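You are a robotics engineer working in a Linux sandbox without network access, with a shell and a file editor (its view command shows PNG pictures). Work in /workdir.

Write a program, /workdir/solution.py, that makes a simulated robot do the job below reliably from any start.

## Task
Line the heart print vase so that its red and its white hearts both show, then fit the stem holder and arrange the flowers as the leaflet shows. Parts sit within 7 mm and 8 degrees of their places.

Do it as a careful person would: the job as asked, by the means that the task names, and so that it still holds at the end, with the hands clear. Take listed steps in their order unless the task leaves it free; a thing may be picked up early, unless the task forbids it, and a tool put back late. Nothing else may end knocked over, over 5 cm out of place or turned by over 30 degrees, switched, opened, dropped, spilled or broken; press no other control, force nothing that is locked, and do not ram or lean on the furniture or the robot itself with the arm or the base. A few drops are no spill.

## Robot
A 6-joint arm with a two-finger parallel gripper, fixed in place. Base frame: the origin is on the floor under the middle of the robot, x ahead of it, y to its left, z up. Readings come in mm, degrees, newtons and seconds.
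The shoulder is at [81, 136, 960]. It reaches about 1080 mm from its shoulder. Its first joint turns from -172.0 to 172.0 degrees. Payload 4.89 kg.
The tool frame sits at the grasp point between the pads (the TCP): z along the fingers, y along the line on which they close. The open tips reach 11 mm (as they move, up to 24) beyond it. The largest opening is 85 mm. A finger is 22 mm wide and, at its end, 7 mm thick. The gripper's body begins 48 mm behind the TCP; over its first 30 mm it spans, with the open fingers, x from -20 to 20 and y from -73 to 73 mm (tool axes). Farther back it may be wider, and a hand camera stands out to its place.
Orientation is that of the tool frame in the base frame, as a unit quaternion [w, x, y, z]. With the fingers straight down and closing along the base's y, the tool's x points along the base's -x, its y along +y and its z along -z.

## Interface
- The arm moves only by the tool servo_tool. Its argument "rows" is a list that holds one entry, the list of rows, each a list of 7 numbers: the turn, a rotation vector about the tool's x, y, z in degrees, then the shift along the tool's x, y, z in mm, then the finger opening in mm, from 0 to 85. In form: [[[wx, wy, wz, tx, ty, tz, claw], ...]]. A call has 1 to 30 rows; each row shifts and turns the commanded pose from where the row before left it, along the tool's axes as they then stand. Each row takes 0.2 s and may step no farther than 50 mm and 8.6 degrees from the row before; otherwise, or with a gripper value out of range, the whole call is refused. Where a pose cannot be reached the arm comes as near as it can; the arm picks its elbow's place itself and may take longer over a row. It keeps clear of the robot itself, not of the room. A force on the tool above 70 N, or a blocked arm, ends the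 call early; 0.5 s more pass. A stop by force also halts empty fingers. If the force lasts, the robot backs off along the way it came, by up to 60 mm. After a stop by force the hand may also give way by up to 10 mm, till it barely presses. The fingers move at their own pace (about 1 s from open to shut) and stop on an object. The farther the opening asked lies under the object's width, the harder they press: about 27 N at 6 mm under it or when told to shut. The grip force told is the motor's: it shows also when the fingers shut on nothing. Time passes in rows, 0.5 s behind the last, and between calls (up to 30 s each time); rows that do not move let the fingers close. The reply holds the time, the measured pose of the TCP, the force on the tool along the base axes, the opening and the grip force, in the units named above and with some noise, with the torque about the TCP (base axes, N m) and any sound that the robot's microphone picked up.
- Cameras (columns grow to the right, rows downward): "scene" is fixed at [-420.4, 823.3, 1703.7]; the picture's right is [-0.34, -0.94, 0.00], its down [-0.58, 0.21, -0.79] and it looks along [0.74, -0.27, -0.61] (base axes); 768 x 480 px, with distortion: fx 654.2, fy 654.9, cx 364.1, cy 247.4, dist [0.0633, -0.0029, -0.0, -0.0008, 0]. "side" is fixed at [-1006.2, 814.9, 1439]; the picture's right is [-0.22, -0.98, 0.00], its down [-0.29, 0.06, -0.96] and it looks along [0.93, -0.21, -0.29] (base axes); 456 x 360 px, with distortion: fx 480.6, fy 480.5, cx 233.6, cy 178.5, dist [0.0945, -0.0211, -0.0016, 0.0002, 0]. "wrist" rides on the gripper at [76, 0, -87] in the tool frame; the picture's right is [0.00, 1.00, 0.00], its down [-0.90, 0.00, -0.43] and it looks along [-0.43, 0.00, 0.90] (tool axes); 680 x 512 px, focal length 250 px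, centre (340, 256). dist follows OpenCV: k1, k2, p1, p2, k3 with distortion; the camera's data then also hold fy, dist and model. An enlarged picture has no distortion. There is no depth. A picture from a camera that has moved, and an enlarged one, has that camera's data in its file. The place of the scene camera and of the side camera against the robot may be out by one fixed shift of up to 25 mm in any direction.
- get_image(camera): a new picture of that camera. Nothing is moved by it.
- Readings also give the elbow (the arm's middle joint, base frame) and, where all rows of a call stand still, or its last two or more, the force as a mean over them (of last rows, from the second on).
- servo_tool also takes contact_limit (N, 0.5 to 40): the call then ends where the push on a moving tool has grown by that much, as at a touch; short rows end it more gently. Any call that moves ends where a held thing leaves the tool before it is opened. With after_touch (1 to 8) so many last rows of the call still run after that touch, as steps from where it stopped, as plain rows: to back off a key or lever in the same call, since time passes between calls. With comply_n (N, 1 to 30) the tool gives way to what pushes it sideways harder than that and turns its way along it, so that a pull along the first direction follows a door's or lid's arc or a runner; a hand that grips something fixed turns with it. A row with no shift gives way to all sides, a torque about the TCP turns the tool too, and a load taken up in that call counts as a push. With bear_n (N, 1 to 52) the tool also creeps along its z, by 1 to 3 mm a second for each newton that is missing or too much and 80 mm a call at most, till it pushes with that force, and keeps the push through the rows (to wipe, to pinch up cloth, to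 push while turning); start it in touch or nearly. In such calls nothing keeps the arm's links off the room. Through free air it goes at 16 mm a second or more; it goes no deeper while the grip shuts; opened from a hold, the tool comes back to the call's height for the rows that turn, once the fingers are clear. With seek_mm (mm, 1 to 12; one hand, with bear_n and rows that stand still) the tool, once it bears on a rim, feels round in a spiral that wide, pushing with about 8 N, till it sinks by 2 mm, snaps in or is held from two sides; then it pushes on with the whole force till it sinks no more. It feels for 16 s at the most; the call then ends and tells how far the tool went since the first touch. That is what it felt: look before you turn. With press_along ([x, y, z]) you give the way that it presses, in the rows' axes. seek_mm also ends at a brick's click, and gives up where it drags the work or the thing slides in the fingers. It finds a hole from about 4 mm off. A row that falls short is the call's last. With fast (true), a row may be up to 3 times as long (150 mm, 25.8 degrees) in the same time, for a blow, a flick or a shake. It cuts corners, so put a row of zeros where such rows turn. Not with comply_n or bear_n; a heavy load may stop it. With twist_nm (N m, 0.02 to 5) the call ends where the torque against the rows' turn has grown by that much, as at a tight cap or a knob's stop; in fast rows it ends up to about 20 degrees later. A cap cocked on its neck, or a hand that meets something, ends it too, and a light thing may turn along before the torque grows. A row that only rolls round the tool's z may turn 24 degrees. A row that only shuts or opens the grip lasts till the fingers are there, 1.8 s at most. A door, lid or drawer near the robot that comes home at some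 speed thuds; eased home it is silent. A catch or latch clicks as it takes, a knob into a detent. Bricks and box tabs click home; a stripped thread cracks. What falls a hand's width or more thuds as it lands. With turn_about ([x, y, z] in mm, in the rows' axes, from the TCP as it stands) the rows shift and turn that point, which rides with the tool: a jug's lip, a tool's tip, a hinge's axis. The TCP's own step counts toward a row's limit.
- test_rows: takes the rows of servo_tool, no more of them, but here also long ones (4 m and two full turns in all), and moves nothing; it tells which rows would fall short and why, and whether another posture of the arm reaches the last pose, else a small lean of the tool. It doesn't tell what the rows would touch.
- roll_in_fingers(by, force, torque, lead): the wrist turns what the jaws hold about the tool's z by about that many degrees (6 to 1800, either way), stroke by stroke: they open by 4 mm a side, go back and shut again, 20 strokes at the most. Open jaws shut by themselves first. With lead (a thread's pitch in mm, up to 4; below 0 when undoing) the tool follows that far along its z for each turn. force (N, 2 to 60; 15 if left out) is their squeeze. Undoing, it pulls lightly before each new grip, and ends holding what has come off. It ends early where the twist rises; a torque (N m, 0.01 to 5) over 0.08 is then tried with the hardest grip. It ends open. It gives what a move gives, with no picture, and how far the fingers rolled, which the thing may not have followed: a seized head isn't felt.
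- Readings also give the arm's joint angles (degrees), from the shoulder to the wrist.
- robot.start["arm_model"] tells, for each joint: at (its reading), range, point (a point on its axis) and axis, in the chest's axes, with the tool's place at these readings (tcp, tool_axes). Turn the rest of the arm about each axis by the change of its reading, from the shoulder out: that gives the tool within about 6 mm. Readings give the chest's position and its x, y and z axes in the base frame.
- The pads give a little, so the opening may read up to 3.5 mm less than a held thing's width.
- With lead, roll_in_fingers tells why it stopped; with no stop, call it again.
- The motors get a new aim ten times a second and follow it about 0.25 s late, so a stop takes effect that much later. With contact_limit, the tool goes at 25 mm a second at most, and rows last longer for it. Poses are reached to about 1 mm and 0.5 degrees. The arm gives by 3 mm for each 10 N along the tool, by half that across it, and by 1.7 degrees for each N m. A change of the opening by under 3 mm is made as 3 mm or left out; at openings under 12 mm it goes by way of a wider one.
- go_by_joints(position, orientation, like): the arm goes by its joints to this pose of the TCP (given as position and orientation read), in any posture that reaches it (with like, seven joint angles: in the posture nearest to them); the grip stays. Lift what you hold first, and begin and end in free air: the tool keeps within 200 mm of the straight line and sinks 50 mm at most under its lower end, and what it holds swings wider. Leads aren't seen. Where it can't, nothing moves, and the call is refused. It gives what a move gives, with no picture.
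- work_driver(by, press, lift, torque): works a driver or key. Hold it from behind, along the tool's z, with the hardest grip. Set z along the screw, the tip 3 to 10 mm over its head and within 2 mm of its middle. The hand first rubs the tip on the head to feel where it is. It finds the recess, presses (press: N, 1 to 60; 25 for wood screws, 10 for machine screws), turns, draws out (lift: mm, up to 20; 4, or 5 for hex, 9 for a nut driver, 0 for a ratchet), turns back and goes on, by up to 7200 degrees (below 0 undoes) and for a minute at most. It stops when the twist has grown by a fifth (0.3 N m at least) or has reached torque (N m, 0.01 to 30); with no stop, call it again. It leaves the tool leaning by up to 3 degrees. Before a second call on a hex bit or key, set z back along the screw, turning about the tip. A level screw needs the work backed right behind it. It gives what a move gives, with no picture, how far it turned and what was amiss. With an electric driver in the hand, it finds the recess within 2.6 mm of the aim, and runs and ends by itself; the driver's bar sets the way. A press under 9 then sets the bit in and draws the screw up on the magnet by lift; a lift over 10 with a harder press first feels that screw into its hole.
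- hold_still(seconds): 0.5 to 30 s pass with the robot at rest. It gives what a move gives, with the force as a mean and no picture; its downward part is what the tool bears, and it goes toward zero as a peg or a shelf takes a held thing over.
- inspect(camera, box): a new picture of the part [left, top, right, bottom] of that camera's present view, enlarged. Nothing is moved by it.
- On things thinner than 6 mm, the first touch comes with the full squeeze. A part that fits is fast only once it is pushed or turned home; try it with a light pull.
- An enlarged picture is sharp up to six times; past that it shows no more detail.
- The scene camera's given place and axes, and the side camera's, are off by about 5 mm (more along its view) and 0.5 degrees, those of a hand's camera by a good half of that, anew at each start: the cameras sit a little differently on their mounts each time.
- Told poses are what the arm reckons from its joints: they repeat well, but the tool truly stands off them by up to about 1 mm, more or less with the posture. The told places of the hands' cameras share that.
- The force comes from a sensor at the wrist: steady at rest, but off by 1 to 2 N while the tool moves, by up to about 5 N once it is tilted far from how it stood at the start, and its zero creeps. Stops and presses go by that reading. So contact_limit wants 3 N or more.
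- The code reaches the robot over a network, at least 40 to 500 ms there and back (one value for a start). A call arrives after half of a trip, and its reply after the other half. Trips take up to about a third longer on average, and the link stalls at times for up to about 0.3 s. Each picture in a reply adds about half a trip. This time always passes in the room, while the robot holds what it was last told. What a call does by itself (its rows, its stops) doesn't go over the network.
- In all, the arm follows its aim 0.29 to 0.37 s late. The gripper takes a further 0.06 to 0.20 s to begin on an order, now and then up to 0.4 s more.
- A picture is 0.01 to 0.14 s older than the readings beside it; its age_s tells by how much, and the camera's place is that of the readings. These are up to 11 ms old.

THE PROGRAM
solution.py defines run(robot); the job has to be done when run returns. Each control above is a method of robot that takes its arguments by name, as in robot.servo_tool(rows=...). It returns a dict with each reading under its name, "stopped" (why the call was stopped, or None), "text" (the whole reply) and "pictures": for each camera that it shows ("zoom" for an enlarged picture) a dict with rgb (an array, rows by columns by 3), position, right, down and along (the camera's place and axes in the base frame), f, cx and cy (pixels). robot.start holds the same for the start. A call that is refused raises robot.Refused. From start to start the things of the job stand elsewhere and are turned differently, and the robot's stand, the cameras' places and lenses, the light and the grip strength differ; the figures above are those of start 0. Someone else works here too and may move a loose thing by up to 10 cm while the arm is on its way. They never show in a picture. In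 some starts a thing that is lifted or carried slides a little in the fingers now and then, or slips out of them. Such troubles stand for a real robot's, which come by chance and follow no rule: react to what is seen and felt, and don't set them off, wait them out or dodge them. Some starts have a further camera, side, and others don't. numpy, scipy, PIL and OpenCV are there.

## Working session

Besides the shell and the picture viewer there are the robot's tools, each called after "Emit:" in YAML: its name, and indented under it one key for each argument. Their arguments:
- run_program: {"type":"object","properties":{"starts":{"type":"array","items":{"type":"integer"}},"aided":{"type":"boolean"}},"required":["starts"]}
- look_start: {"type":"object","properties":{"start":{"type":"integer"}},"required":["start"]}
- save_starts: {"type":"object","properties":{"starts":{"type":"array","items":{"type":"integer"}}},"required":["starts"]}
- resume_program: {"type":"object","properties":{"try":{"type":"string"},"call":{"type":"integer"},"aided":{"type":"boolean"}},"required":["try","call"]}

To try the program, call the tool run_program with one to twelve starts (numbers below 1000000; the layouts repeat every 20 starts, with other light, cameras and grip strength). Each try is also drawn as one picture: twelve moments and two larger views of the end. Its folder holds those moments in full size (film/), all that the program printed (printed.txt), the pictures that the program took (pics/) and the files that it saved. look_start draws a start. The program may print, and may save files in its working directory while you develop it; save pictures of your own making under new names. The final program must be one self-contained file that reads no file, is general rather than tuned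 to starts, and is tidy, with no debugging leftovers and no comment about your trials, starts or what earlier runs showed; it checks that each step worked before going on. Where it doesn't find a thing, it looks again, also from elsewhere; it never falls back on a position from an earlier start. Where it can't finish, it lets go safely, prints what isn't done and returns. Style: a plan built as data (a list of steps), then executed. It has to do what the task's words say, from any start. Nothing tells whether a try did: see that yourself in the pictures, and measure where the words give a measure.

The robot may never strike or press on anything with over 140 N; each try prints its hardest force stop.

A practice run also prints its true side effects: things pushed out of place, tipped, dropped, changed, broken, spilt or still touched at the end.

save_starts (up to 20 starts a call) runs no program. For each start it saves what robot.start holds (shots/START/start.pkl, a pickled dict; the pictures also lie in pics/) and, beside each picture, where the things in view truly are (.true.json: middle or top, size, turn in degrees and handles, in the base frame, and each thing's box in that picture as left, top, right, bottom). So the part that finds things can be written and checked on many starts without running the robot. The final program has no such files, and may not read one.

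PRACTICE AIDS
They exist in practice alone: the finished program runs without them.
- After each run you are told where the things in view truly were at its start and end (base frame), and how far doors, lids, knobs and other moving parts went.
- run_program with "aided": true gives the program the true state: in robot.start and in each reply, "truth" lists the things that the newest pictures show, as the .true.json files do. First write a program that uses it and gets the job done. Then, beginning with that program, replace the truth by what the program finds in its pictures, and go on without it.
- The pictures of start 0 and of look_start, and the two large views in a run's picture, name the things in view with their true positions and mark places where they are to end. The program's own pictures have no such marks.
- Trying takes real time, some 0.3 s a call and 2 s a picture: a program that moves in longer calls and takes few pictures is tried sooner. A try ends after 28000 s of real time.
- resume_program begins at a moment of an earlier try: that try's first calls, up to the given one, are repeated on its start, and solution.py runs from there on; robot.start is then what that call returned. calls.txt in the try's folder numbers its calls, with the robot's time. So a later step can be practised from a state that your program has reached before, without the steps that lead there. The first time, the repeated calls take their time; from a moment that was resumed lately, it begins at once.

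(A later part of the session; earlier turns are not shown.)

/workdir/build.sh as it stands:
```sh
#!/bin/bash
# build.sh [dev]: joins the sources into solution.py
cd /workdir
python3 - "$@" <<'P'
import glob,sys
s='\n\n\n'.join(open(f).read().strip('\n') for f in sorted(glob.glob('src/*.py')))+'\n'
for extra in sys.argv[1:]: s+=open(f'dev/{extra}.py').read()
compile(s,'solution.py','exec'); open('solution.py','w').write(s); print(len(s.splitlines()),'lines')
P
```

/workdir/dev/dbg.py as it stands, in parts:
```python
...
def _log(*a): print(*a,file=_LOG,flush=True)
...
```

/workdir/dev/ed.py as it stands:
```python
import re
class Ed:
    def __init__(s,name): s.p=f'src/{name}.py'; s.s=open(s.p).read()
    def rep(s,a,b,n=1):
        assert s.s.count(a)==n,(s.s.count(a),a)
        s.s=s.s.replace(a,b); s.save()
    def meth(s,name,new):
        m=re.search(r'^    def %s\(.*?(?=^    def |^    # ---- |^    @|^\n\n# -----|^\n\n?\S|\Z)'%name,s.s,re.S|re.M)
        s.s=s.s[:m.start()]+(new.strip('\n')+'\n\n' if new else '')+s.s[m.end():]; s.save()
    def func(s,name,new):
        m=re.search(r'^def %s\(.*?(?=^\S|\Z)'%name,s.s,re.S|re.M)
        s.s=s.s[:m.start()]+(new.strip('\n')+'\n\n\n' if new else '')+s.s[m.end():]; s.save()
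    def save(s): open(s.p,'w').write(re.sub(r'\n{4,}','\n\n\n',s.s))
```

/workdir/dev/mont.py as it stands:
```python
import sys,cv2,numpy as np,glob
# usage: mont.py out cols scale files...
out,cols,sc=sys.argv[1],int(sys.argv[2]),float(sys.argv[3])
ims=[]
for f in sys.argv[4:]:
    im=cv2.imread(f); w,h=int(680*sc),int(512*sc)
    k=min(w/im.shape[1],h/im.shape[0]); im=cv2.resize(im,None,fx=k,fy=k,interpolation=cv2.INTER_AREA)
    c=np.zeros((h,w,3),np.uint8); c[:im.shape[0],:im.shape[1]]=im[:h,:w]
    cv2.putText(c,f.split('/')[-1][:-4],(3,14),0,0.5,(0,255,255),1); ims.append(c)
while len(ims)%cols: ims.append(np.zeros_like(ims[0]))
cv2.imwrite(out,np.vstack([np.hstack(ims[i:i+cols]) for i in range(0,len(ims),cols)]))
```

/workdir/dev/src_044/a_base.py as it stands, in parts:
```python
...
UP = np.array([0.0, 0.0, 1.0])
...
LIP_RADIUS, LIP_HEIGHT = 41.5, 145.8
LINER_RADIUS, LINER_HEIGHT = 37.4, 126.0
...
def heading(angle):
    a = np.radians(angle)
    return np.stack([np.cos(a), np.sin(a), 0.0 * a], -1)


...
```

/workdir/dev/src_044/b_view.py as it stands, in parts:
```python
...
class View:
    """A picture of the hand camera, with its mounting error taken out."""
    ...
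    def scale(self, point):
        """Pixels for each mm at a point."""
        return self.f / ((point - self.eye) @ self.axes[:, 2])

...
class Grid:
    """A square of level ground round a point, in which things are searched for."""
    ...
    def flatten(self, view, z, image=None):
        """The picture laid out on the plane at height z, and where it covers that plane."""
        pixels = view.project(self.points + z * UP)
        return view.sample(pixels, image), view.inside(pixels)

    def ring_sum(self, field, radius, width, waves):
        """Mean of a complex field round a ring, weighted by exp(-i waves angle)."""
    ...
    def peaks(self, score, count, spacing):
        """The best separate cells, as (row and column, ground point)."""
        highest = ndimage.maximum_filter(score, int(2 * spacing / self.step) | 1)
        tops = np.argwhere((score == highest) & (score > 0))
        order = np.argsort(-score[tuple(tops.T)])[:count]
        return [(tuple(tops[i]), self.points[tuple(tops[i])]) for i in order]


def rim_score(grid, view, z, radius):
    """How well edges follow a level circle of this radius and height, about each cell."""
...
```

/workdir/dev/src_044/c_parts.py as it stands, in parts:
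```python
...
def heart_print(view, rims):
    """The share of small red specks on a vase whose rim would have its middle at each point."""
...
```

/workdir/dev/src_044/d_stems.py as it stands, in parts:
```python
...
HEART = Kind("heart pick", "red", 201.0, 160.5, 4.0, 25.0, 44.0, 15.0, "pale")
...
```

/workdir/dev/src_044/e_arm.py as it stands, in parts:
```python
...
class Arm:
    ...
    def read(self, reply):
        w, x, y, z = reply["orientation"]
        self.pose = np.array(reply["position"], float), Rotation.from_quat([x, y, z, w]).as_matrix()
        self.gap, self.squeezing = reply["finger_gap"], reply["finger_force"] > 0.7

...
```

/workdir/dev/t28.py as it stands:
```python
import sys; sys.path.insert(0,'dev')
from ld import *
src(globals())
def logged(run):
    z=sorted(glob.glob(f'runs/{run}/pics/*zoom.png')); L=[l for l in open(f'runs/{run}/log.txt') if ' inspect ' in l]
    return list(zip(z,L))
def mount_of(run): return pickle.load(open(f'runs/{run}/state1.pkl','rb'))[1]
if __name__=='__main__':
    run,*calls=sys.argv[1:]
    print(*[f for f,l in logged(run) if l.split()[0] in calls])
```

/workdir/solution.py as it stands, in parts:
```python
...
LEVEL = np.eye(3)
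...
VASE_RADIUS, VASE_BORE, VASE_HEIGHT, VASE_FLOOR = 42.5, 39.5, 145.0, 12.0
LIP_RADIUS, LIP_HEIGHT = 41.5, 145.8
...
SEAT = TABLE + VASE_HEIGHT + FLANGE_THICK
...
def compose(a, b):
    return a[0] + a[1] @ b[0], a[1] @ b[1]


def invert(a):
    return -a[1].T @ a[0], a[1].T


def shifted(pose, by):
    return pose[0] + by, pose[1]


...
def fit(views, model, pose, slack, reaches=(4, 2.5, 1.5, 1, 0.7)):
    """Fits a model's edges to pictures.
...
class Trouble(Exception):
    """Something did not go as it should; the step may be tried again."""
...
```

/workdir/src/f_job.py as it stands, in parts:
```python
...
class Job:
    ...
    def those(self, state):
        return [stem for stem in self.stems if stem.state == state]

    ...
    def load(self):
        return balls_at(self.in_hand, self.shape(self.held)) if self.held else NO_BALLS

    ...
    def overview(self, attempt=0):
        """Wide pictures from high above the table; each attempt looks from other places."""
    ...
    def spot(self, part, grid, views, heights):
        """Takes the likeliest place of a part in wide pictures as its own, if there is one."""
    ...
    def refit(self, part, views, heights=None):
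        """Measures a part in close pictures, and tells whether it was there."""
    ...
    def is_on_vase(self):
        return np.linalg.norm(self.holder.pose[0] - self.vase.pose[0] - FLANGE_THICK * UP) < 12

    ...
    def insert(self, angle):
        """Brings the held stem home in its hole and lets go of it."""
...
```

Emit:
run_program:
  starts: [87,19174,78,101]

```text
start 87: the program ran to its end; ended at 295 s after 214 calls; force stops 0; side effects: none; picture: runs/047_start87/film.png
truly, at the start (base frame, mm): heart print vase middle [528.0, 686.0, 833.0], turned 50.0 degrees; pink card liner middle [400.0, 814.0, 831.0], turned -48.0 degrees; stem holder middle [322.0, 743.0, 796.0], turned -48.0 degrees; heart pick middle [694.0, 522.0, 864.0], turned -57.0 degrees; red rose middle [652.0, 585.0, 847.0], turned -57.0 degrees; white rosebud middle [548.0, 516.0, 831.0], turned -57.0 degrees; red rose middle [734.0, 460.0, 847.0], turned -57.0 degrees; pink rosebud middle [589.0, 455.0, 831.0], turned -57.0 degrees; red rose middle [601.0, 552.0, 848.0], turned -57.0 degrees; white rosebud middle [629.0, 392.0, 831.0], turned -57.0 degrees; red rose middle [681.0, 425.0, 848.0], turned -57.0 degrees; pink rosebud middle [640.0, 488.0, 831.0], turned -57.0 degrees
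truly, at the end (base frame, mm): heart print vase middle [528.0, 685.0, 833.0], turned 50.0 degrees; pink card liner middle [529.0, 685.0, 836.0], turned -54.0 degrees; stem holder middle [528.0, 686.0, 903.0], turned -35.0 degrees; heart pick middle [694.0, 522.0, 864.0], turned -57.0 degrees; red rose middle [652.0, 585.0, 847.0], turned -57.0 degrees; white rosebud middle [548.0, 516.0, 831.0], turned -57.0 degrees; red rose middle [734.0, 460.0, 847.0], turned -57.0 degrees; pink rosebud middle [589.0, 455.0, 831.0], turned -57.0 degrees; red rose middle [601.0, 552.0, 848.0], turned -57.0 degrees; white rosebud middle [629.0, 392.0, 831.0], turned -57.0 degrees; red rose middle [681.0, 425.0, 848.0], turned -57.0 degrees; pink rosebud middle [640.0, 488.0, 831.0], turned -57.0 degrees; leaflet middle [754.0, 709.0, 893.0], turned -45.0 degrees; stem block middle [641.0, 488.0, 780.0], turned -57.0 degrees; liner board middle [319.0, 824.0, 764.0], turned -48.0 degrees; red card liner middle [237.0, 834.0, 831.0], turned -48.0 degrees
TEST released top 0.9 tilt 0.1
   then top 0.8 tilt 0.2
TEST released top 7.3 tilt 4.3
   then top 0.5 tilt 0.1
TEST released top 6.8 tilt 3.6
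   then top 0.8 tilt 0.2
All done.

start 19174: the program ran to its end; ended at 307 s after 198 calls; force stops 0; side effects: none; picture: runs/047_start19174/film.png
truly, at the start (base frame, mm): heart print vase middle [498.0, 699.0, 833.0], turned 32.0 degrees; pink card liner middle [396.0, 812.0, 831.0], turned -45.0 degrees; stem holder middle [321.0, 737.0, 796.0], turned -45.0 degrees; heart pick middle [708.0, 536.0, 864.0], turned -50.0 degrees; red rose middle [659.0, 594.0, 847.0], turned -50.0 degrees; white rosebud middle [564.0, 514.0, 831.0], turned -50.0 degrees; red rose middle [755.0, 478.0, 847.0], turned -50.0 degrees; pink rosebud middle [611.0, 457.0, 831.0], turned -50.0 degrees; red rose middle [612.0, 555.0, 848.0], turned -50.0 degrees; white rosebud middle [659.0, 400.0, 831.0], turned -50.0 degrees; red rose middle [706.0, 438.0, 848.0], turned -50.0 degrees; pink rosebud middle [658.0, 496.0, 831.0], turned -50.0 degrees
truly, at the end (base frame, mm): heart print vase middle [520.0, 721.0, 833.0], turned 32.0 degrees; pink card liner middle [521.0, 721.0, 836.0], turned -43.0 degrees; stem holder middle [522.0, 721.0, 907.0], turned -35.0 degrees; heart pick middle [708.0, 536.0, 864.0], turned -50.0 degrees; red rose middle [659.0, 594.0, 847.0], turned -50.0 degrees; white rosebud middle [564.0, 514.0, 831.0], turned -50.0 degrees; red rose middle [755.0, 478.0, 847.0], turned -50.0 degrees; pink rosebud middle [611.0, 457.0, 831.0], turned -50.0 degrees; red rose middle [612.0, 555.0, 848.0], turned -50.0 degrees; white rosebud middle [659.0, 400.0, 831.0], turned -50.0 degrees; red rose middle [706.0, 438.0, 848.0], turned -50.0 degrees; pink rosebud middle [658.0, 496.0, 831.0], turned -50.0 degrees; leaflet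 middle [772.0, 678.0, 893.0], turned -45.0 degrees; white card liner middle [308.0, 899.0, 831.0], turned -45.0 degrees; liner board middle [314.0, 817.0, 764.0], turned -45.0 degrees; red card liner middle [232.0, 823.0, 831.0], turned -45.0 degrees
truly, parts that move: easel strut turns from 0 (shut) to 45 (open) degrees: 45.2 at the start, 45.2 to 45.2 on the way, 45.2 at the end
TEST released top 0.1 tilt 0.1
   then top 0.3 tilt 0.2
TEST released top 6.3 tilt 4.1
   then top 0.2 tilt 0.1
TEST released top 0.4 tilt 0.2
Trying to again: the vase was not found.
Trying to again: that is out of reach.
Trying to again: that is out of reach.
Trying to again: that is out of reach.
Trying to again: that is out of reach.
Trying to again: that is out of reach.
Not done: again

start 78: the program ran to its end; ended at 347 s after 291 calls; force stops 0; side effects: none; picture: runs/047_start78/film.png
truly, at the start (base frame, mm): heart print vase middle [520.0, 639.0, 833.0], turned 44.0 degrees; pink card liner middle [402.0, 822.0, 831.0], turned -41.0 degrees; stem holder middle [333.0, 742.0, 796.0], turned -41.0 degrees; heart pick middle [693.0, 559.0, 864.0], turned -45.0 degrees; red rose middle [638.0, 611.0, 847.0], turned -45.0 degrees; white rosebud middle [552.0, 522.0, 831.0], turned -45.0 degrees; red rose middle [745.0, 506.0, 847.0], turned -44.0 degrees; pink rosebud middle [604.0, 471.0, 831.0], turned -45.0 degrees; red rose middle [595.0, 568.0, 848.0], turned -45.0 degrees; white rosebud middle [658.0, 419.0, 831.0], turned -45.0 degrees; red rose middle [700.0, 461.0, 848.0], turned -45.0 degrees; pink rosebud middle [647.0, 514.0, 831.0], turned -45.0 degrees
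truly, at the end (base frame, mm): heart print vase middle [522.0, 639.0, 833.0], turned 47.0 degrees; pink card liner middle [522.0, 639.0, 835.0], turned -39.0 degrees; stem holder middle [521.0, 639.0, 903.0], turned -41.0 degrees; heart pick middle [693.0, 559.0, 864.0], turned -45.0 degrees; red rose middle [638.0, 611.0, 847.0], turned -45.0 degrees; white rosebud middle [552.0, 522.0, 831.0], turned -45.0 degrees; red rose middle [745.0, 506.0, 847.0], turned -44.0 degrees; pink rosebud middle [604.0, 471.0, 831.0], turned -45.0 degrees; red rose middle [595.0, 568.0, 848.0], turned -45.0 degrees; white rosebud middle [658.0, 419.0, 831.0], turned -45.0 degrees; red rose middle [700.0, 461.0, 848.0], turned -45.0 degrees; pink rosebud middle [647.0, 514.0, 831.0], turned -45.0 degrees; stem block middle [648.0, 514.0, 780.0], turned -45.0 degrees; leaflet middle [773.0, 671.0, 893.0], turned -45.0 degrees; red card liner middle [238.0, 822.0, 831.0], turned -41.0 degrees; liner board middle [320.0, 822.0, 764.0], turned -41.0 degrees
TEST released top 7.0 tilt 4.2
   then top 1.0 tilt 0.1
TEST released top 5.9 tilt 3.6
   then top 0.7 tilt 0.0
TEST released top 7.1 tilt 3.9
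   then top 0.7 tilt 0.2
All done.

start 101: the program ran to its end; ended at 353 s after 243 calls; force stops 0; side effects: none; picture: runs/047_start101/film.png
truly, at the start (base frame, mm): heart print vase middle [534.0, 692.0, 833.0], turned 30.0 degrees; pink card liner middle [403.0, 818.0, 831.0], turned -45.0 degrees; stem holder middle [329.0, 743.0, 796.0], turned -45.0 degrees; heart pick middle [709.0, 531.0, 864.0], turned -60.0 degrees; red rose middle [670.0, 597.0, 848.0], turned -60.0 degrees; white rosebud middle [563.0, 533.0, 831.0], turned -60.0 degrees; red rose middle [745.0, 466.0, 848.0], turned -60.0 degrees; pink rosebud middle [600.0, 470.0, 831.0], turned -60.0 degrees; red rose middle [617.0, 566.0, 848.0], turned -60.0 degrees; white rosebud middle [638.0, 405.0, 831.0], turned -60.0 degrees; red rose middle [691.0, 435.0, 848.0], turned -60.0 degrees; pink rosebud middle [653.0, 500.0, 831.0], turned -60.0 degrees
truly, at the end (base frame, mm): heart print vase middle [534.0, 692.0, 833.0], turned 29.0 degrees; pink card liner middle [534.0, 691.0, 836.0], turned -50.0 degrees; stem holder middle [534.0, 692.0, 903.0], turned -36.0 degrees; heart pick middle [709.0, 531.0, 864.0], turned -60.0 degrees; red rose middle [670.0, 597.0, 848.0], turned -60.0 degrees; white rosebud middle [563.0, 533.0, 831.0], turned -60.0 degrees; red rose middle [745.0, 466.0, 848.0], turned -60.0 degrees; pink rosebud middle [600.0, 470.0, 831.0], turned -60.0 degrees; red rose middle [617.0, 566.0, 848.0], turned -60.0 degrees; white rosebud middle [638.0, 405.0, 831.0], turned -60.0 degrees; red rose middle [691.0, 435.0, 848.0], turned -60.0 degrees; pink rosebud middle [653.0, 500.0, 831.0], turned -60.0 degrees; leaflet middle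 [770.0, 700.0, 893.0], turned -45.0 degrees; stem block middle [654.0, 500.0, 780.0], turned -60.0 degrees; liner board middle [321.0, 824.0, 764.0], turned -45.0 degrees; red card liner middle [239.0, 830.0, 831.0], turned -45.0 degrees
TEST released top 1.0 tilt 0.1
   then top 0.9 tilt 0.1
TEST released top 6.4 tilt 4.1
   then top 0.8 tilt 0.2
TEST released top 7.1 tilt 4.3
   then top 0.6 tilt 0.1
All done.
```

```bash
cd /workdir && awk '/=== step 7/{c=1} c' runs/047_start19174/log.txt | grep -v '> route\|heart_print\|> fit holder' | cut -c1-135 | sed 's/   */ /g' | head -64
```

```text
(no output)
```

```bash
cd /workdir && L=runs/047_start19174/log.txt; n=$(grep -n 'is_seated True' $L | tail -1 | cut -d: -f1); tail -n +$n $L | grep -v '> route\|heart_print\|> fit holder' | sed 's/   */ /g' | cut -c1-150 | head -52
```

```text
 > is_seated True [1. 0.6 6.1] (0.6s)
130 190.1 travel<pick 3 [493.1 693.2 985.2] F [ 0.5 -0.5 0.5] g 45.1 0.0 
131 look<check<pick inspect [265, 152, 424, 271]
132 191.8 settle<pick 1 [491.5 693.5 984.5] F [ 0.6 -0.2 0.4] g 45.1 0.1 
133 194.7 feel<pick 10 [491.7 693.7 939.8] F [ 0.6 -0.3 0.5] g 45.1 0.1 
134 look<check<pick inspect [247, 187, 439, 331]
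135 196.3 settle<pick 1 [491.6 693.7 939.7] F [0.8 0. 0.7] g 45.1 0.0 
136 198.4 grip<pick 3 [491.8 693.5 939.4] F [ 0.7 -0.1 0.5] g 21.3 24.5 
137 199.5 1 [491.9 693.6 949.3] F [ 0.5 -0.4 -3.7] g 21.3 24.7 
138 look<see_held_part inspect [244, 183, 443, 333]
 > see_held_part in hand [ 2.5 0.2 30.7] axis [-23.6 -0. -52.2] | at [499.3 701.1 920.3] mid [499.3 701.1 920.3] true [] 
139 201.0 settle 1 [492.1 692.2 953.2] F [ 1. -0.1 -0.4] g 21.3 24.2 
140 202.1 settle 1 [492.1 691.4 950. ] F [1.6 0.3 1.7] g 21.3 24.3 
141 204.0 feel 9 [492.8 691.2 947.3] F [1.3 0.3 0.4] g 21.3 24.6 stopped in row 6: the force on the tool changed by as much as was aske 
142 205.9 grip<let_go 3 [492.3 691.5 947.2] F [ 0.9 -0.3 0.8] g 45.6 0.1 
143 207.6 let_go 4 [491.8 691.5 991.6] F [ 0.7 -0.5 0.2] g 45.6 0.1 
144 209.2 travel<view<find 3 [ 460.6 646.4 1074.2] F [0.6 0. 0.1] g 85.3 0.1 
145 look<view<find inspect [283, 180, 413, 278]
146 211.2 travel<view<find 1 [ 482.1 669. 1066.3] F [ 0.5 -0.3 0.4] g 85.3 0.0 
147 look<view<find inspect [282, 180, 412, 278]
 > is_seated False [22.6 22.9 6. ] (0.5s)
148 214.7 travel<pick<fit_holder 9 [511.6 724.1 985.2] F [ 0. -0.4 -0.2] g 45.1 0.0 
149 look<check<pick inspect [263, 150, 422, 270]
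150 216.4 settle<pick<fit_holder 1 [511.2 723.1 984.6] F [ 0.1 -0.1 -0.3] g 45.1 0.0 
151 219.3 feel<pick<fit_holder 10 [511.3 723.1 939.7] F [ 0.1 -0.5 0.1] g 45.1 0.0 
152 look<check<pick inspect [248, 186, 440, 330]
153 221.9 grip<pick<fit_holder 3 [511.2 723. 939.7] F [ 0.3 -0.3 -0.2] g 21.6 23.6 
154 223.9 fit_holder 6 [511.7 722.9 989.5] F [ 0.1 -0.4 -1.2] g 21.6 24.3 
 > best_turn yaw -35 (1.9s)
155 226.9 travel<over_vase<fit_holder 1 [487.7 701.4 994.8] F [ 0.2 -0.2 -0.9] g 21.6 24.2 
156 look<see_held_part<over_vase inspect [225, 141, 463, 320]
 > see_held_part in hand [ 2.9 -0.4 30.1] axis [-24.1 0.1 -52. ] | at [497.7 700.1 966.2] mid [497.7 700.1 966.2] true [] 
 > lip_centre [492.7 704. 905. ] d[-5.6 4. 0. ] 0.03 
157 230.1 travel<view<find 9 [ 593.5 533.5 1048.6] F [ 0.4 -0.1 -0.3] g 21.6 24.4 
158 look<view<find inspect [401, 152, 608, 308]
 > fit vase_edges [499. 699.1 906.5] d[ 0.8 -0.9 1.5] turn[0. 0.1 0. ] q=0.19 
 > fit vase_edges [528.1 714.6 905.4] d[-0.4 0.4 0.4] turn[ 0.1 -0.1 -0. ] q=0.32 
159 232.6 travel<overview<find 6 [ 558.9 349.5 1159.2] F [ 0.2 -0.1 -1.1] g 21.6 23.8 
160 look<overview<find inspect [100, 34, 542, 366]
161 235.1 travel<overview<find 6 [ 423.9 506.3 1160.8] F [ 0.6 -0.1 -0.4] g 21.6 24.4 
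162 look<overview<find inspect [144, 60, 549, 365]
163 237.5 travel<overview<find 6 [ 247.3 612.3 1159.3] F [ 0.7 -0.2 -0.1] g 21.6 24.4 
164 look<overview<find inspect [127, 11, 601, 367]
165 241.4 travel<view<find 10 [ 605. 547.8 1047.5] F [ 0.5 0.2 -0.5] g 21.6 24.4 
166 look<view<find inspect [402, 151, 611, 309]
 > fit vase_edges [509.5 715.3 905.3] d[-0. -0.5 0.3] turn[ 0.1 -0. -0. ] q=0.28 
 > fit vase_edges [524.5 707. 903.9] d[-0. 1.8 -1.1] turn[-0.1 -0.1 0. ] q=0.28 
167 244.5 travel<overview<find 9 [ 581.4 212.7 1160.7] F [ 0.6 -0.1 -1. ] g 21.6 24.6 
168 look<overview<find inspect [101, 51, 543, 384]
169 246.8 travel<overview<find 5 [ 488.7 382.6 1160. ] F [ 0.5 -0.2 -0.5] g 21.6 24.6 
170 look<overview<find inspect [138, 92, 526, 384]
171 249.0 travel<overview<find 5 [ 346.9 513.9 1160.9] F [ 0.6 -0.4 -0.2] g 21.6 23.9 
```

```bash
cd /workdir && python3 dev/mont.py v/a.png 3 0.62 $(python3 dev/t28.py 047_start19174 134 145 156 158 162 166); L=runs/047_start19174/log.txt; grep 'vase_edges' $L | tail -n +5 | sed 's/   */ /g; s/turn\[[^]]*\]//; s/> fit vase_edges//' | tr '\n' ';' | cut -c1-900
```

```text
  [499. 699.1 906.5] d[ 0.8 -0.9 1.5]  q=0.19 ;  [528.1 714.6 905.4] d[-0.4 0.4 0.4]  q=0.32 ;  [509.5 715.3 905.3] d[-0. -0.5 0.3]  q=0.28 ;  [524.5 707. 903.9] d[-0. 1.8 -1.1]  q=0.28 ;  [730.9 601. 905.2] d[0.8 0. 0.2]  q=0.22 ;  [775.3 562.6 905.1] d[ 0.7 -0.6 0.1]  q=0.16 ;  [ 239.2 1138.7 905.2] d[-0.5 -0.1 0.2]  q=0.19 ;  [ 271.1 1154.9 905.3] d[-1.1 0.2 0.3]  q=0.28 ;
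```

View /workdir/v/a.png

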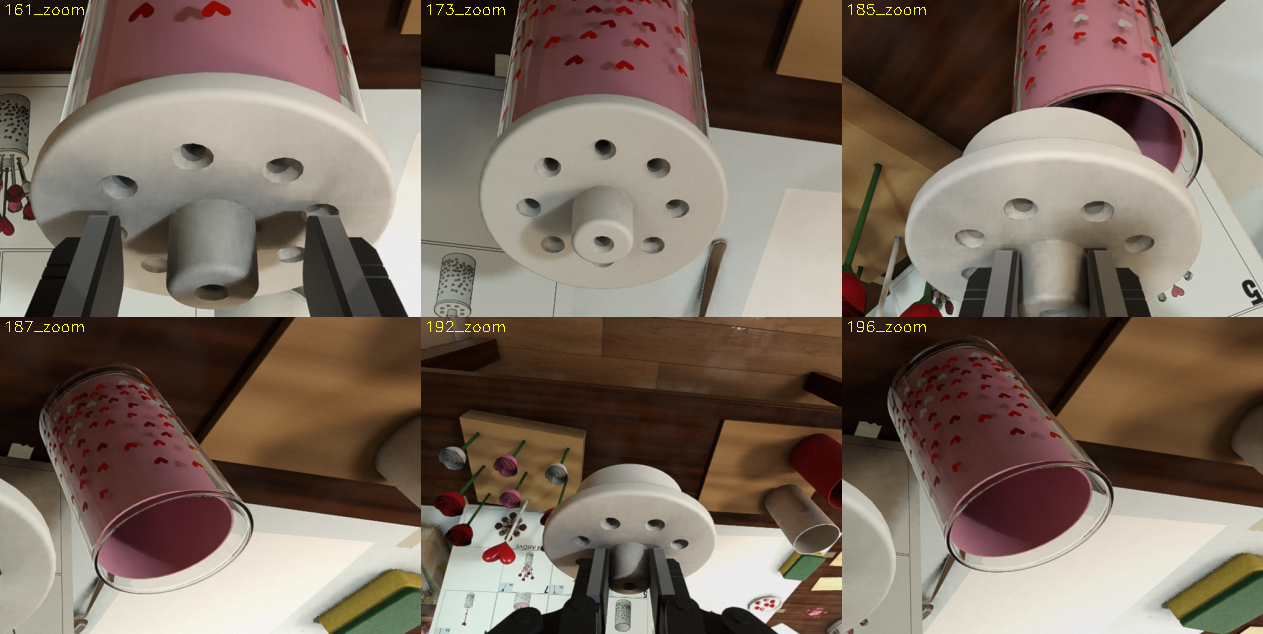

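```bash
cd /workdir && cat > dev/t48.py <<'E'
# vase guesses without a prior: close views of empty and lined vases
import sys,os; sys.path.insert(0,'dev')
from t28 import *
from multiprocessing import Pool
rng=np.random.default_rng(0)
def cases():
    for run in sorted(os.path.basename(r) for r in glob.glob('runs/04[02]_*')):
        try: m=mount_of(run); V=pickle.load(open(f'runs/{run}/state2.pkl','rb'))[0]['vase'][2]['pose'][0]
        except Exception: continue
        first=[i for i,l in enumerate(open(f'runs/{run}/log.txt')) if '=== step 2' in l][0]
        lines=open(f'runs/{run}/log.txt').read().splitlines()[:first]
        calls=[lines[i].split()[0] for i in range(len(lines)-1) if 'look<view<find' in lines[i] and 'vase_edges' in lines[i+1]]
        F={l.split()[0]:f for f,l in logged(run)}
        yield 'empty',F[calls[0]],m,V
        yield 'lined',F[calls[-1]],m,V
    F={l.split()[0]:f for f,l in logged('047_start19174')}
    for c in('158','166'): yield 'side',F[c],mount_of('047_start19174'),np.array([520.5,721.5,905])
def lip_score(grid,v,z):
    grey=np.log(v.rgb.mean(2)+20); size=int(4*v.scale(grid.points.mean((0,1))+z*UP))|1
    dark=cv2.morphologyEx(grey,cv2.MORPH_BLACKHAT,np.ones((size,size),np.uint8))
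    flat,seen=grid.flatten(v,z+0.8,np.minimum(dark,0.3)); return grid.ring_sum(flat*seen+0j,LIP_RADIUS,max(0.8,grid.step),0).real
def one(c):
    tag,f,m,V=c; v=View(load(f),m); g=Grid(V+np.append(np.random.default_rng(len(f)+int(V[0])).uniform(-25,25,2),0),45,.8); z=905.
    rim=rim_score(g,v,z,41); lin=rim_score(g,v,z-6,LINER_RADIUS); h=heart_print(v,g.points+z*UP); lip=lip_score(g,v,z)
    out=[]
    for s in(rim*h**2,rim*h**.5,rim,(rim+lin),(rim+lin)*h,lip,lip*np.maximum(rim,0),lip*np.maximum(rim,0)*h):
        p=g.peaks(s,1,25)[0][1]+z*UP; out.append(np.linalg.norm((p-V)[:2]))
    return tag,out
if __name__=='__main__':
    R=Pool(2).map(one,list(cases()))
    for tag in('empty','lined','side'):
        a=np.array([r[1] for r in R if r[0]==tag]); print(tag,len(a),'n>3mm',(a>3).sum(0),'max',a.max(0).round(1))
E
OMP_NUM_THREADS=1 python3 dev/t48.py
```

```text
Traceback (most recent call last):
  File "/workdir/dev/t48.py", line 30, in <module>
    R=Pool(2).map(one,list(cases()))
                      ~~~~^^^^^^^^^
  File "/workdir/dev/t48.py", line 14, in cases
    yield 'empty',F[calls[0]],m,V
                    ~~~~~^^^
IndexError: list index out of range
```

```bash
cd /workdir && sed -i "s/and 'vase_edges' in lines\[i+1\]\]/and 'vase_edges' in lines[i+1]+lines[i+2]]/; s/range(len(lines)-1) if/range(len(lines)-2) if/" dev/t48.py && OMP_NUM_THREADS=1 python3 dev/t48.py
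```

```text
empty 23 n>3mm [3 5 5 5 5 0 0 0] max [ 3.8  3.8  3.4 13.  14.   2.5  2.5  2.5]
lined 23 n>3mm [12  0  0  1  2  2  0  0] max [34.5  2.6  2.6  3.2  3.9 27.7  2.7  2.7]
side 2 n>3mm [2 0 0 1 2 0 0 0] max [16.8  1.3  1.3  3.4  3.8  2.4  2.4  2.7]
```

```bash
cd /workdir && cat > dev/t49.py <<'E'
import sys,os; sys.path.insert(0,'dev')
from t48 import *
def wide():
    for run in sorted(os.path.basename(r) for r in glob.glob('runs/04[02]_*')):
        try: V=pickle.load(open(f'runs/{run}/state1.pkl','rb'))[0]['vase'][2]['pose'][0]
        except Exception: continue
        yield 'survey',[f for f,l in logged(run) if 'overview' in l][:3],NOM,V
    O=[f for f,l in logged('047_start19174') if 'overview<find' in l]
    for k in range(3): yield 'held',O[3*k:3*k+3],mount_of('047_start19174'),np.array([520.5,721.5,905])
def two(c):
    tag,fs,m,V=c; vs=[View(load(f),m) for f in fs]; g=Grid(830*heading(50),450,2.0); z=905.
    rim=sum(rim_score(g,v,z,41) for v in vs); h=np.mean([heart_print(v,g.points+z*UP) for v in vs],0); lip=sum(lip_score(g,v,z) for v in vs)
    near=np.linalg.norm((g.points-V)[...,:2],axis=-1)<40; out=[]; err=[]
    for s in(rim*h**2,lip*np.maximum(rim,0)*h,lip*np.maximum(rim,0)*h**2):
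        out.append(s[near].max()/s[~near].max()); err.append(np.linalg.norm((g.peaks(s,1,25)[0][1]-V)[:2]))
    return tag,out,err
if __name__=='__main__':
    R=Pool(2).map(two,list(wide()))
    a=np.array([r[1] for r in R if r[0]=='survey']); print('survey lowest ratios',np.sort(a,0)[:3].T.round(1).tolist(),'max err',np.max([r[2] for r in R if r[0]=='survey'],0).round())
    for r in R:
        if r[0]=='held': print(np.round(r[1],1),np.round(r[2]))
E
OMP_NUM_THREADS=1 python3 dev/t49.py
```

```text
survey lowest ratios [[7.099999904632568, 7.599999904632568, 8.100000381469727], [8.899999618530273, 9.899999618530273, 14.600000381469727], [11.0, 16.100000381469727, 20.600000381469727]] max err [3. 4. 4.]
[2.9 2.3 2.6] [12.  1.  1.]
[0.5 0.6 0.4] [321. 242. 313.]
[2.  4.9 5.3] [15.  3.  3.]
```

```bash
cd /workdir && cat > /tmp/fix.py <<'E'
import sys; sys.path.insert(0,'dev')
from ed import Ed
c=Ed('c_parts')
c.func('vase_guesses','''
def lip_score(grid, view, z):
    """How well a thin dark line follows the lip of a vase with its rim at z, about each cell."""
    size = max(3, int(4 * view.scale(grid.points.mean((0, 1)) + z * UP)) | 1)
    dark = cv2.morphologyEx(np.log(view.rgb.mean(2) + 20), cv2.MORPH_BLACKHAT,
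                            np.ones((size, size), np.uint8))
    flat, seen = grid.flatten(view, z + LIP_HEIGHT - VASE_HEIGHT, np.minimum(dark, 0.3))
    return grid.ring_sum(flat * seen + 0j, LIP_RADIUS, grid.step, 0).real


def vase_guesses(grid, views, z, count):
    rim = sum(rim_score(grid, v, z, VASE_RADIUS - 1.5) for v in views)
    lip = sum(lip_score(grid, v, z) for v in views)
    hearts = np.mean([heart_print(v, grid.points + z * UP) for v in views], 0)
    score = np.maximum(rim, 0) * lip * hearts ** 2
    return [(point + z * UP, LEVEL) for _, point in grid.peaks(score, count, 25)]
''')
f=Ed('f_job')
f.meth('is_on_vase','')
f.rep("self.is_on_vase()","is_on_vase(self.holder.pose)",2)
f.rep("def is_flush(holder):",'''def is_on_vase(holder):
    return abs(holder[0][2] - SEAT) < 12


def is_flush(holder):''')
f.rep("return is_on_vase(self.holder.pose) and is_flush(self.holder.pose)","return is_flush(self.holder.pose)")
f.meth('place','''
    def place(self, part, pose):
        """Notes where a part is; a holder on the vase shows where all of the arrangement is."""
        if part is self.holder and is_on_vase(pose):
            for stem in self.those("planted"):
                stem.pose = compose(pose, compose(invert(part.pose), stem.pose))
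            gone = (pose[0] - self.vase.pose[0]) * [1, 1, 0]
            if np.linalg.norm(gone) > 4:
                for thing in (self.vase, self.liner):
                    thing.pose = shifted(thing.pose, gone)
        part.pose = pose
''')
f.meth('find','''
    def find(self, part):
        """Measures a part from close by, and searches for it if it isn't where it was."""
        below, radius = (0, 70) if part is self.holder else (30, 110)
        known = {thing.name if isinstance(thing, Part) else thing: thing.pose for thing in ()}
        for attempt in range(4):
            wide = self.overview(attempt - 1) if attempt else None
            with contextlib.suppress(Unreachable):
                pass
''')
f.meth('find','''
    def find(self, part):
        """Measures a part from close by, and searches for it if it isn't where it was."""
        below, radius = (0, 70) if part is self.holder else (30, 110)
        known = [(thing, thing.pose) for thing in (self.vase, self.liner, self.holder, *self.stems)]
        for attempt in range(4):
            found = False
            try:
                if attempt:
                    self.spot(part, *self.overview(attempt - 1), part.heights)
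                view = self.view(part.pose[0] - below * UP, radius)
                found = self.refit(part, [view], part.heights)
            except NoWay:
                continue
            finally:
                for thing, pose in [] if found else known:      # a false lead leaves no trace
                    thing.pose = pose
            if found:
                return
        raise Trouble(f"the {part.name} was not found")
''')
f.meth('find','''
    def find(self, part):
        """Measures a part from close by, and searches for it if it isn't where it was."""
        below, radius = (0, 70) if part is self.holder else (30, 110)
        known = [(thing, thing.pose) for thing in (self.vase, self.liner, self.holder, *self.stems)]
        for attempt in range(4):
            if attempt:
                self.spot(part, *self.overview(attempt - 1), part.heights)
            with contextlib.suppress(NoWay):
                if self.refit(part, [self.view(part.pose[0] - below * UP, radius)], part.heights):
                    return
            for thing, pose in known:       # a false lead is forgotten
                thing.pose = pose
        raise Trouble(f"the {part.name} was not found")
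''')
f.rep('raise Trouble("there is no place to look from")','raise NoWay("there is no place to look from")')
e=Ed('e_arm')
e.rep('''def apart(a, b):''','''class NoWay(Trouble):
    """The arm has not moved, as it has no way to where it was to go."""


def apart(a, b):''')
e.rep('raise Trouble("that is out of reach")','raise NoWay("that is out of reach")')
e.rep('raise Trouble("no clear way was found")','raise NoWay("no clear way was found")')
E
python3 /tmp/fix.py; ./build.sh; awk 'length>100' solution.py; python3 /tmp/unused.py | grep -v ' [xy]$'; grep -n -A16 'def find(self' src/f_job.py | tail -8
cat > dev/t50.py <<'E'
import sys,os; sys.path.insert(0,'dev')
import t48,t49,t28
from t28 import *
from multiprocessing import Pool
def one(c):
    tag,f,m,V=c
    if isinstance(f,list):
        vs=[View(load(x),m) for x in f]; g=vase_guesses(Grid(830*heading(50),450,2.),vs,905.,8)[0]; return tag,np.linalg.norm(g[0]-V),1
    v=View(load(f),m); g=vase_guesses(Grid(V+np.append(np.random.default_rng(int(V[0])).uniform(-35,35,2),0),45,.8),[v],905.,1)[0]
    p,q=fit([v],vase_edges,g,(3,3,.5,.1,.1,.01),(2,1.2,.8)); return tag,np.linalg.norm(p[0]-V),q
if __name__=='__main__':
    R=Pool(2).map(one,list(t48.cases())+list(t49.wide()))
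    for tag in('empty','lined','side','survey','held'):
        a=np.array([r[1:] for r in R if r[0]==tag]); print(tag,len(a),'err',np.sort(a[:,0])[-3:],'q',np.sort(a[:,1])[:3])
E
OMP_NUM_THREADS=1 python3 dev/t50.py
```

```text
1787 lines
unused ['_', '__init__', 'run']
vase_edges {'pose', 'view'}
232-                    return
233-            for thing, pose in known:       # a false lead is forgotten
234-                thing.pose = pose
235-        raise Trouble(f"the {part.name} was not found")
236-
237-    def find_stems(self):
238-        """Measures the block of stems from two sides, and searches for it if need be."""
239-        known = {stem.source: stem.kind for stem in self.those("waiting")}
empty 23 err [1.95 2.22 2.56] q [0.63 0.67 0.67]
lined 23 err [ 2.35  4.13 48.05] q [0.57 0.62 0.65]
side 2 err [3.49 3.65] q [0.69 0.78]
survey 24 err [3.51 3.51 4.  ] q [1. 1. 1.]
held 3 err [  1.04   2.53 313.41] q [1. 1. 1.]
```

```bash
cd /workdir && cat > dev/t51.py <<'E'
import sys,os; sys.path.insert(0,'dev')
import t48
from t28 import *
from multiprocessing import Pool
def one(c):
    tag,f,m,V=c; v=View(load(f),m); out=[]
    for k in range(4):
        off=np.append(np.random.default_rng(int(V[0])+1000*k).uniform(-35,35,2),0)
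        for half in(45,80):
            g=vase_guesses(Grid(V+off,half,.8),[v],905.,1)[0]; p,q=fit([v],vase_edges,g,(3,3,.5,.1,.1,.01),(2,1.2,.8))
            if np.linalg.norm(p[0]-V)>4: out.append((tag,f[5:17],half,off[:2].round().tolist(),(p[0]-V)[:2].round().tolist(),round(float(q),2)))
    return out
if __name__=='__main__':
    for r in sum(Pool(2).map(one,list(t48.cases())),[]): print(r)
E
OMP_NUM_THREADS=1 python3 dev/t51.py | head -30
```

```text
('lined', '040_start76/', 45, [-34.0, -33.0], [-35.0, -33.0], 0.57)
('lined', '040_start76/', 45, [-24.0, -26.0], [-28.0, -25.0], 0.39)
('empty', '040_start80/', 45, [-3.0, 31.0], [-3.0, -2.0], 0.58)
('lined', '042_start88/', 45, [-20.0, -34.0], [-3.0, -3.0], 0.62)
```

```bash
cd /workdir && cat > /tmp/fix.py <<'E'
import sys; sys.path.insert(0,'dev')
from ed import Ed
f=Ed('f_job')
f.rep("""        fits = []
        for z in heights or part.heights[:1]:
""","""        grid, fits = Grid(part.pose[0], 80 if part is self.vase else 45, 0.8), []
        for z in heights or part.heights[:1]:
""")
f.rep("part.guesses(Grid(part.pose[0], 45, 0.8), views, z, count=1)","part.guesses(grid, views, z, count=1)")
E
python3 /tmp/fix.py; cat > dev/x8.py <<'E'

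# moved-vase experiment: the believed place of the vase (and all on it) is shifted at several moments
_rnd=np.random.default_rng(int(_time.time())); _SEEN=set()
def _fool(j,tag,things):
    if tag in _SEEN: return
    _SEEN.add(tag)
    while True:
        d=_rnd.uniform(30,90)*heading(_rnd.uniform(0,360)); p=j.vase.pose[0]+d
        others=[j.block[0]]+[s[0] for s in j.spare_liners]
        if 780<np.linalg.norm(p[:2])<885 and np.linalg.norm((p-j.block[0])[:2])>185: break
    for t in things: t.pose=shifted(t.pose,d)
    print('TEST',tag,d[:2].round(),end='; '); _log('TEST',tag,d)
_over=Job.over_vase
def _xover(j,h,a):
    _fool(j,j.held.name,[j.vase] if j.held is j.liner else [j.vase,j.liner]); return _over(j,h,a)
Job.over_vase=_xover
_letgo=Job.let_go
def _xletgo(j,o,a):
    was=j.held; _letgo(j,o,a)
    if was is j.holder: _fool(j,'seated',[j.vase,j.liner,j.holder])
Job.let_go=_xletgo
_aim=Job.aim
def _xaim(j,*a):
    if j.held.kind is HEART: _fool(j,'heart',[j.vase,j.liner,j.holder])
    return _aim(j,*a)
Job.aim=_xaim
PLAN=PLAN[:6]
E
./build.sh dbg x8
```

```text
1897 lines
```

Emit:
run_program:
  starts: [94,100,103,104]

```text
start 94: the program ran to its end; ended at 230 s after 139 calls; force stops 0; side effects: none; picture: runs/048_start94/film.png
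truly, at the start (base frame, mm): heart print vase middle [498.0, 699.0, 833.0], turned 32.0 degrees; pink card liner middle [396.0, 812.0, 831.0], turned -45.0 degrees; stem holder middle [322.0, 736.0, 796.0], turned -45.0 degrees; heart pick middle [709.0, 535.0, 864.0], turned -50.0 degrees; red rose middle [659.0, 594.0, 847.0], turned -50.0 degrees; white rosebud middle [564.0, 514.0, 831.0], turned -51.0 degrees; red rose middle [755.0, 478.0, 847.0], turned -50.0 degrees; pink rosebud middle [611.0, 457.0, 831.0], turned -50.0 degrees; red rose middle [612.0, 555.0, 848.0], turned -51.0 degrees; white rosebud middle [659.0, 400.0, 831.0], turned -50.0 degrees; red rose middle [706.0, 438.0, 848.0], turned -51.0 degrees; pink rosebud middle [658.0, 496.0, 831.0], turned -51.0 degrees
truly, at the end (base frame, mm): heart print vase middle [499.0, 699.0, 833.0], turned 31.0 degrees; pink card liner middle [499.0, 699.0, 836.0], turned -46.0 degrees; stem holder middle [499.0, 699.0, 903.0], turned -35.0 degrees; heart pick middle [498.0, 702.0, 994.0], turned -35.0 degrees; red rose middle [659.0, 594.0, 847.0], turned -50.0 degrees; white rosebud middle [537.0, 706.0, 944.0], turned 36.0 degrees; red rose middle [755.0, 478.0, 847.0], turned -50.0 degrees; pink rosebud middle [611.0, 457.0, 830.0], turned -50.0 degrees; red rose middle [612.0, 555.0, 848.0], turned -51.0 degrees; white rosebud middle [659.0, 400.0, 831.0], turned -50.0 degrees; red rose middle [706.0, 438.0, 848.0], turned -51.0 degrees; pink rosebud middle [658.0, 496.0, 831.0], turned -51.0 degrees; leaflet middle [772.0, 678.0, 893.0], turned -45.0 degrees; stem block middle [659.0, 496.0, 780.0], turned -50.0 degrees; teaspoon middle [605.0, 951.0, 767.0], turned 47.0 degrees; white card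 liner middle [308.0, 899.0, 831.0], turned -45.0 degrees
truly, parts that move: butterfly box flap turns from 0 (shut) to 95 (open) degrees: -0 at the start, -0 to -0 on the way, -0 at the end
TEST pink liner [ 33. -44.]; TEST stem holder [ -6. -73.]; TEST seated [-68.  14.]; TEST heart [ -9. -49.]; All done.

start 100: the program ran to its end; ended at 206 s after 157 calls; force stops 0; side effects: none; picture: runs/048_start100/film.png
truly, at the start (base frame, mm): heart print vase middle [543.0, 657.0, 833.0], turned 38.0 degrees; pink card liner middle [411.0, 837.0, 831.0], turned -41.0 degrees; stem holder middle [341.0, 757.0, 796.0], turned -41.0 degrees; heart pick middle [683.0, 542.0, 864.0], turned -40.0 degrees; red rose middle [624.0, 590.0, 847.0], turned -40.0 degrees; white rosebud middle [545.0, 494.0, 831.0], turned -40.0 degrees; red rose middle [740.0, 494.0, 847.0], turned -40.0 degrees; pink rosebud middle [602.0, 447.0, 831.0], turned -40.0 degrees; red rose middle [585.0, 543.0, 848.0], turned -40.0 degrees; white rosebud middle [660.0, 399.0, 831.0], turned -40.0 degrees; red rose middle [699.0, 446.0, 848.0], turned -40.0 degrees; pink rosebud middle [641.0, 494.0, 831.0], turned -40.0 degrees
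truly, at the end (base frame, mm): heart print vase middle [543.0, 657.0, 833.0], turned 38.0 degrees; pink card liner middle [542.0, 656.0, 836.0], turned -74.0 degrees; stem holder middle [543.0, 656.0, 903.0], turned -39.0 degrees; heart pick middle [542.0, 659.0, 994.0], turned -39.0 degrees; red rose middle [624.0, 590.0, 847.0], turned -40.0 degrees; white rosebud middle [581.0, 661.0, 944.0], turned 42.0 degrees; red rose middle [739.0, 494.0, 847.0], turned -40.0 degrees; pink rosebud middle [602.0, 446.0, 830.0], turned -40.0 degrees; red rose middle [585.0, 543.0, 848.0], turned -40.0 degrees; white rosebud middle [660.0, 399.0, 830.0], turned -40.0 degrees; red rose middle [699.0, 446.0, 848.0], turned -40.0 degrees; pink rosebud middle [641.0, 494.0, 831.0], turned -40.0 degrees; leaflet middle [761.0, 683.0, 893.0], turned -48.0 degrees; stem block middle [642.0, 494.0, 780.0], turned -40.0 degrees; teaspoon middle [605.0, 951.0, 767.0], turned 47.0 degrees; gem bowl middle [739.0, 986.0, 799.0], turned -45.0 degrees
truly, parts that move: butterfly box flap turns from 0 (shut) to 95 (open) degrees: -0 at the start, -0 to -0 on the way, -0 at the end
Trying to line the vase with the pink liner: the pink liner is not where it was.
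TEST pink liner [-68.  14.]; TEST stem holder [-11.  38.]; TEST seated [-85.  -3.]; TEST heart [-50.  -2.]; All done.

start 103: the program ran to its end; ended at 375 s after 249 calls; force stops 0; side effects: none; picture: runs/048_start103/film.png
truly, at the start (base frame, mm): heart print vase middle [560.0, 692.0, 833.0], turned 44.0 degrees; pink card liner middle [424.0, 788.0, 831.0], turned -49.0 degrees; stem holder middle [343.0, 719.0, 796.0], turned -49.0 degrees; heart pick middle [679.0, 545.0, 864.0], turned -46.0 degrees; red rose middle [625.0, 599.0, 847.0], turned -46.0 degrees; white rosebud middle [537.0, 512.0, 831.0], turned -46.0 degrees; red rose middle [730.0, 492.0, 847.0], turned -46.0 degrees; pink rosebud middle [589.0, 459.0, 830.0], turned -46.0 degrees; red rose middle [581.0, 557.0, 848.0], turned -46.0 degrees; white rosebud middle [641.0, 405.0, 831.0], turned -46.0 degrees; red rose middle [685.0, 447.0, 848.0], turned -46.0 degrees; pink rosebud middle [632.0, 502.0, 831.0], turned -46.0 degrees
truly, at the end (base frame, mm): heart print vase middle [560.0, 692.0, 833.0], turned 44.0 degrees; pink card liner middle [561.0, 692.0, 836.0], turned -50.0 degrees; stem holder middle [561.0, 692.0, 903.0], turned -40.0 degrees; heart pick middle [561.0, 690.0, 994.0], turned 1.0 degrees; red rose middle [625.0, 599.0, 847.0], turned -46.0 degrees; white rosebud middle [585.0, 722.0, 944.0], turned -38.0 degrees; red rose middle [730.0, 492.0, 847.0], turned -46.0 degrees; pink rosebud middle [589.0, 459.0, 830.0], turned -46.0 degrees; red rose middle [581.0, 557.0, 848.0], turned -46.0 degrees; white rosebud middle [641.0, 405.0, 830.0], turned -46.0 degrees; red rose middle [685.0, 448.0, 848.0], turned -46.0 degrees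; pink rosebud middle [632.0, 502.0, 831.0], turned -46.0 degrees; stem block middle [633.0, 502.0, 780.0], turned -46.0 degrees; liner board middle [342.0, 800.0, 764.0], turned -49.0 degrees; red card liner middle [261.0, 812.0, 831.0], turned -49.0 degrees; leaflet middle [770.0, 700.0, 893.0], turned -45.0 degrees
truly, parts that move: butterfly box flap turns from 0 (shut) to 95 (open) degrees: -0 at the start, -0 to -0 on the way, -0 at the end
TEST pink liner [-68.  14.]; Trying to fit the stem holder: the stem holder is not where it was.
TEST stem holder [-85.  -3.]; TEST seated [-50.  -2.]; TEST heart [-71.  14.]; Trying to put the heart pick in the middle hole: the heart pick is not seen in the fingers.
Trying to put the heart pick in the middle hole: the heart pick is not seen in the fingers.
Trying to put a white rosebud in the hole at 45 degrees: the arm did not get there (out of reach).
Trying to put a white rosebud in the hole at 45 degrees: the white rosebud is not seen in its hole.
All done.

start 104: the program ran to its end; ended at 208 s after 147 calls; force stops 0; side effects: none; picture: runs/048_start104/film.png
truly, at the start (base frame, mm): heart print vase middle [479.0, 668.0, 833.0], turned 56.0 degrees; pink card liner middle [383.0, 839.0, 831.0], turned -44.0 degrees; stem holder middle [309.0, 763.0, 796.0], turned -44.0 degrees; heart pick middle [704.0, 527.0, 864.0], turned -54.0 degrees; red rose middle [658.0, 588.0, 847.0], turned -54.0 degrees; white rosebud middle [559.0, 514.0, 831.0], turned -54.0 degrees; red rose middle [747.0, 467.0, 847.0], turned -54.0 degrees; pink rosebud middle [603.0, 454.0, 830.0], turned -54.0 degrees; red rose middle [609.0, 552.0, 848.0], turned -54.0 degrees; white rosebud middle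 [647.0, 393.0, 830.0], turned -54.0 degrees; red rose middle [696.0, 430.0, 848.0], turned -54.0 degrees; pink rosebud middle [652.0, 491.0, 831.0], turned -54.0 degrees; stem block middle [653.0, 491.0, 780.0], turned -54.0 degrees
truly, at the end (base frame, mm): heart print vase middle [480.0, 668.0, 833.0], turned 55.0 degrees; pink card liner middle [479.0, 668.0, 836.0], turned -47.0 degrees; stem holder middle [480.0, 667.0, 903.0], turned -35.0 degrees; heart pick middle [481.0, 667.0, 994.0], turned -35.0 degrees; red rose middle [658.0, 588.0, 847.0], turned -54.0 degrees; white rosebud middle [559.0, 514.0, 831.0], turned -54.0 degrees; red rose middle [747.0, 467.0, 847.0], turned -54.0 degrees; pink rosebud middle [603.0, 454.0, 830.0], turned -54.0 degrees; red rose middle [609.0, 552.0, 848.0], turned -54.0 degrees; white rosebud middle [518.0, 674.0, 944.0], turned 37.0 degrees; red rose middle [696.0, 430.0, 848.0], turned -54.0 degrees; pink rosebud middle [652.0, 491.0, 831.0], turned -54.0 degrees; leaflet middle [745.0, 702.0, 893.0], turned -44.0 degrees; stem block middle [653.0, 491.0, 780.0], turned -54.0 degrees; teaspoon middle [605.0, 951.0, 767.0], turned 47.0 degrees; liner board middle [301.0, 843.0, 764.0], turned -44.0 degrees
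truly, parts that move: butterfly box flap turns from 0 (shut) to 95 (open) degrees: -0 at the start, -0 to -0 on the way, -0 at the end
TEST pink liner [ 33. -44.]; TEST stem holder [-68.  14.]; TEST seated [-11.  38.]; TEST heart [-50.  -2.]; All done.
```

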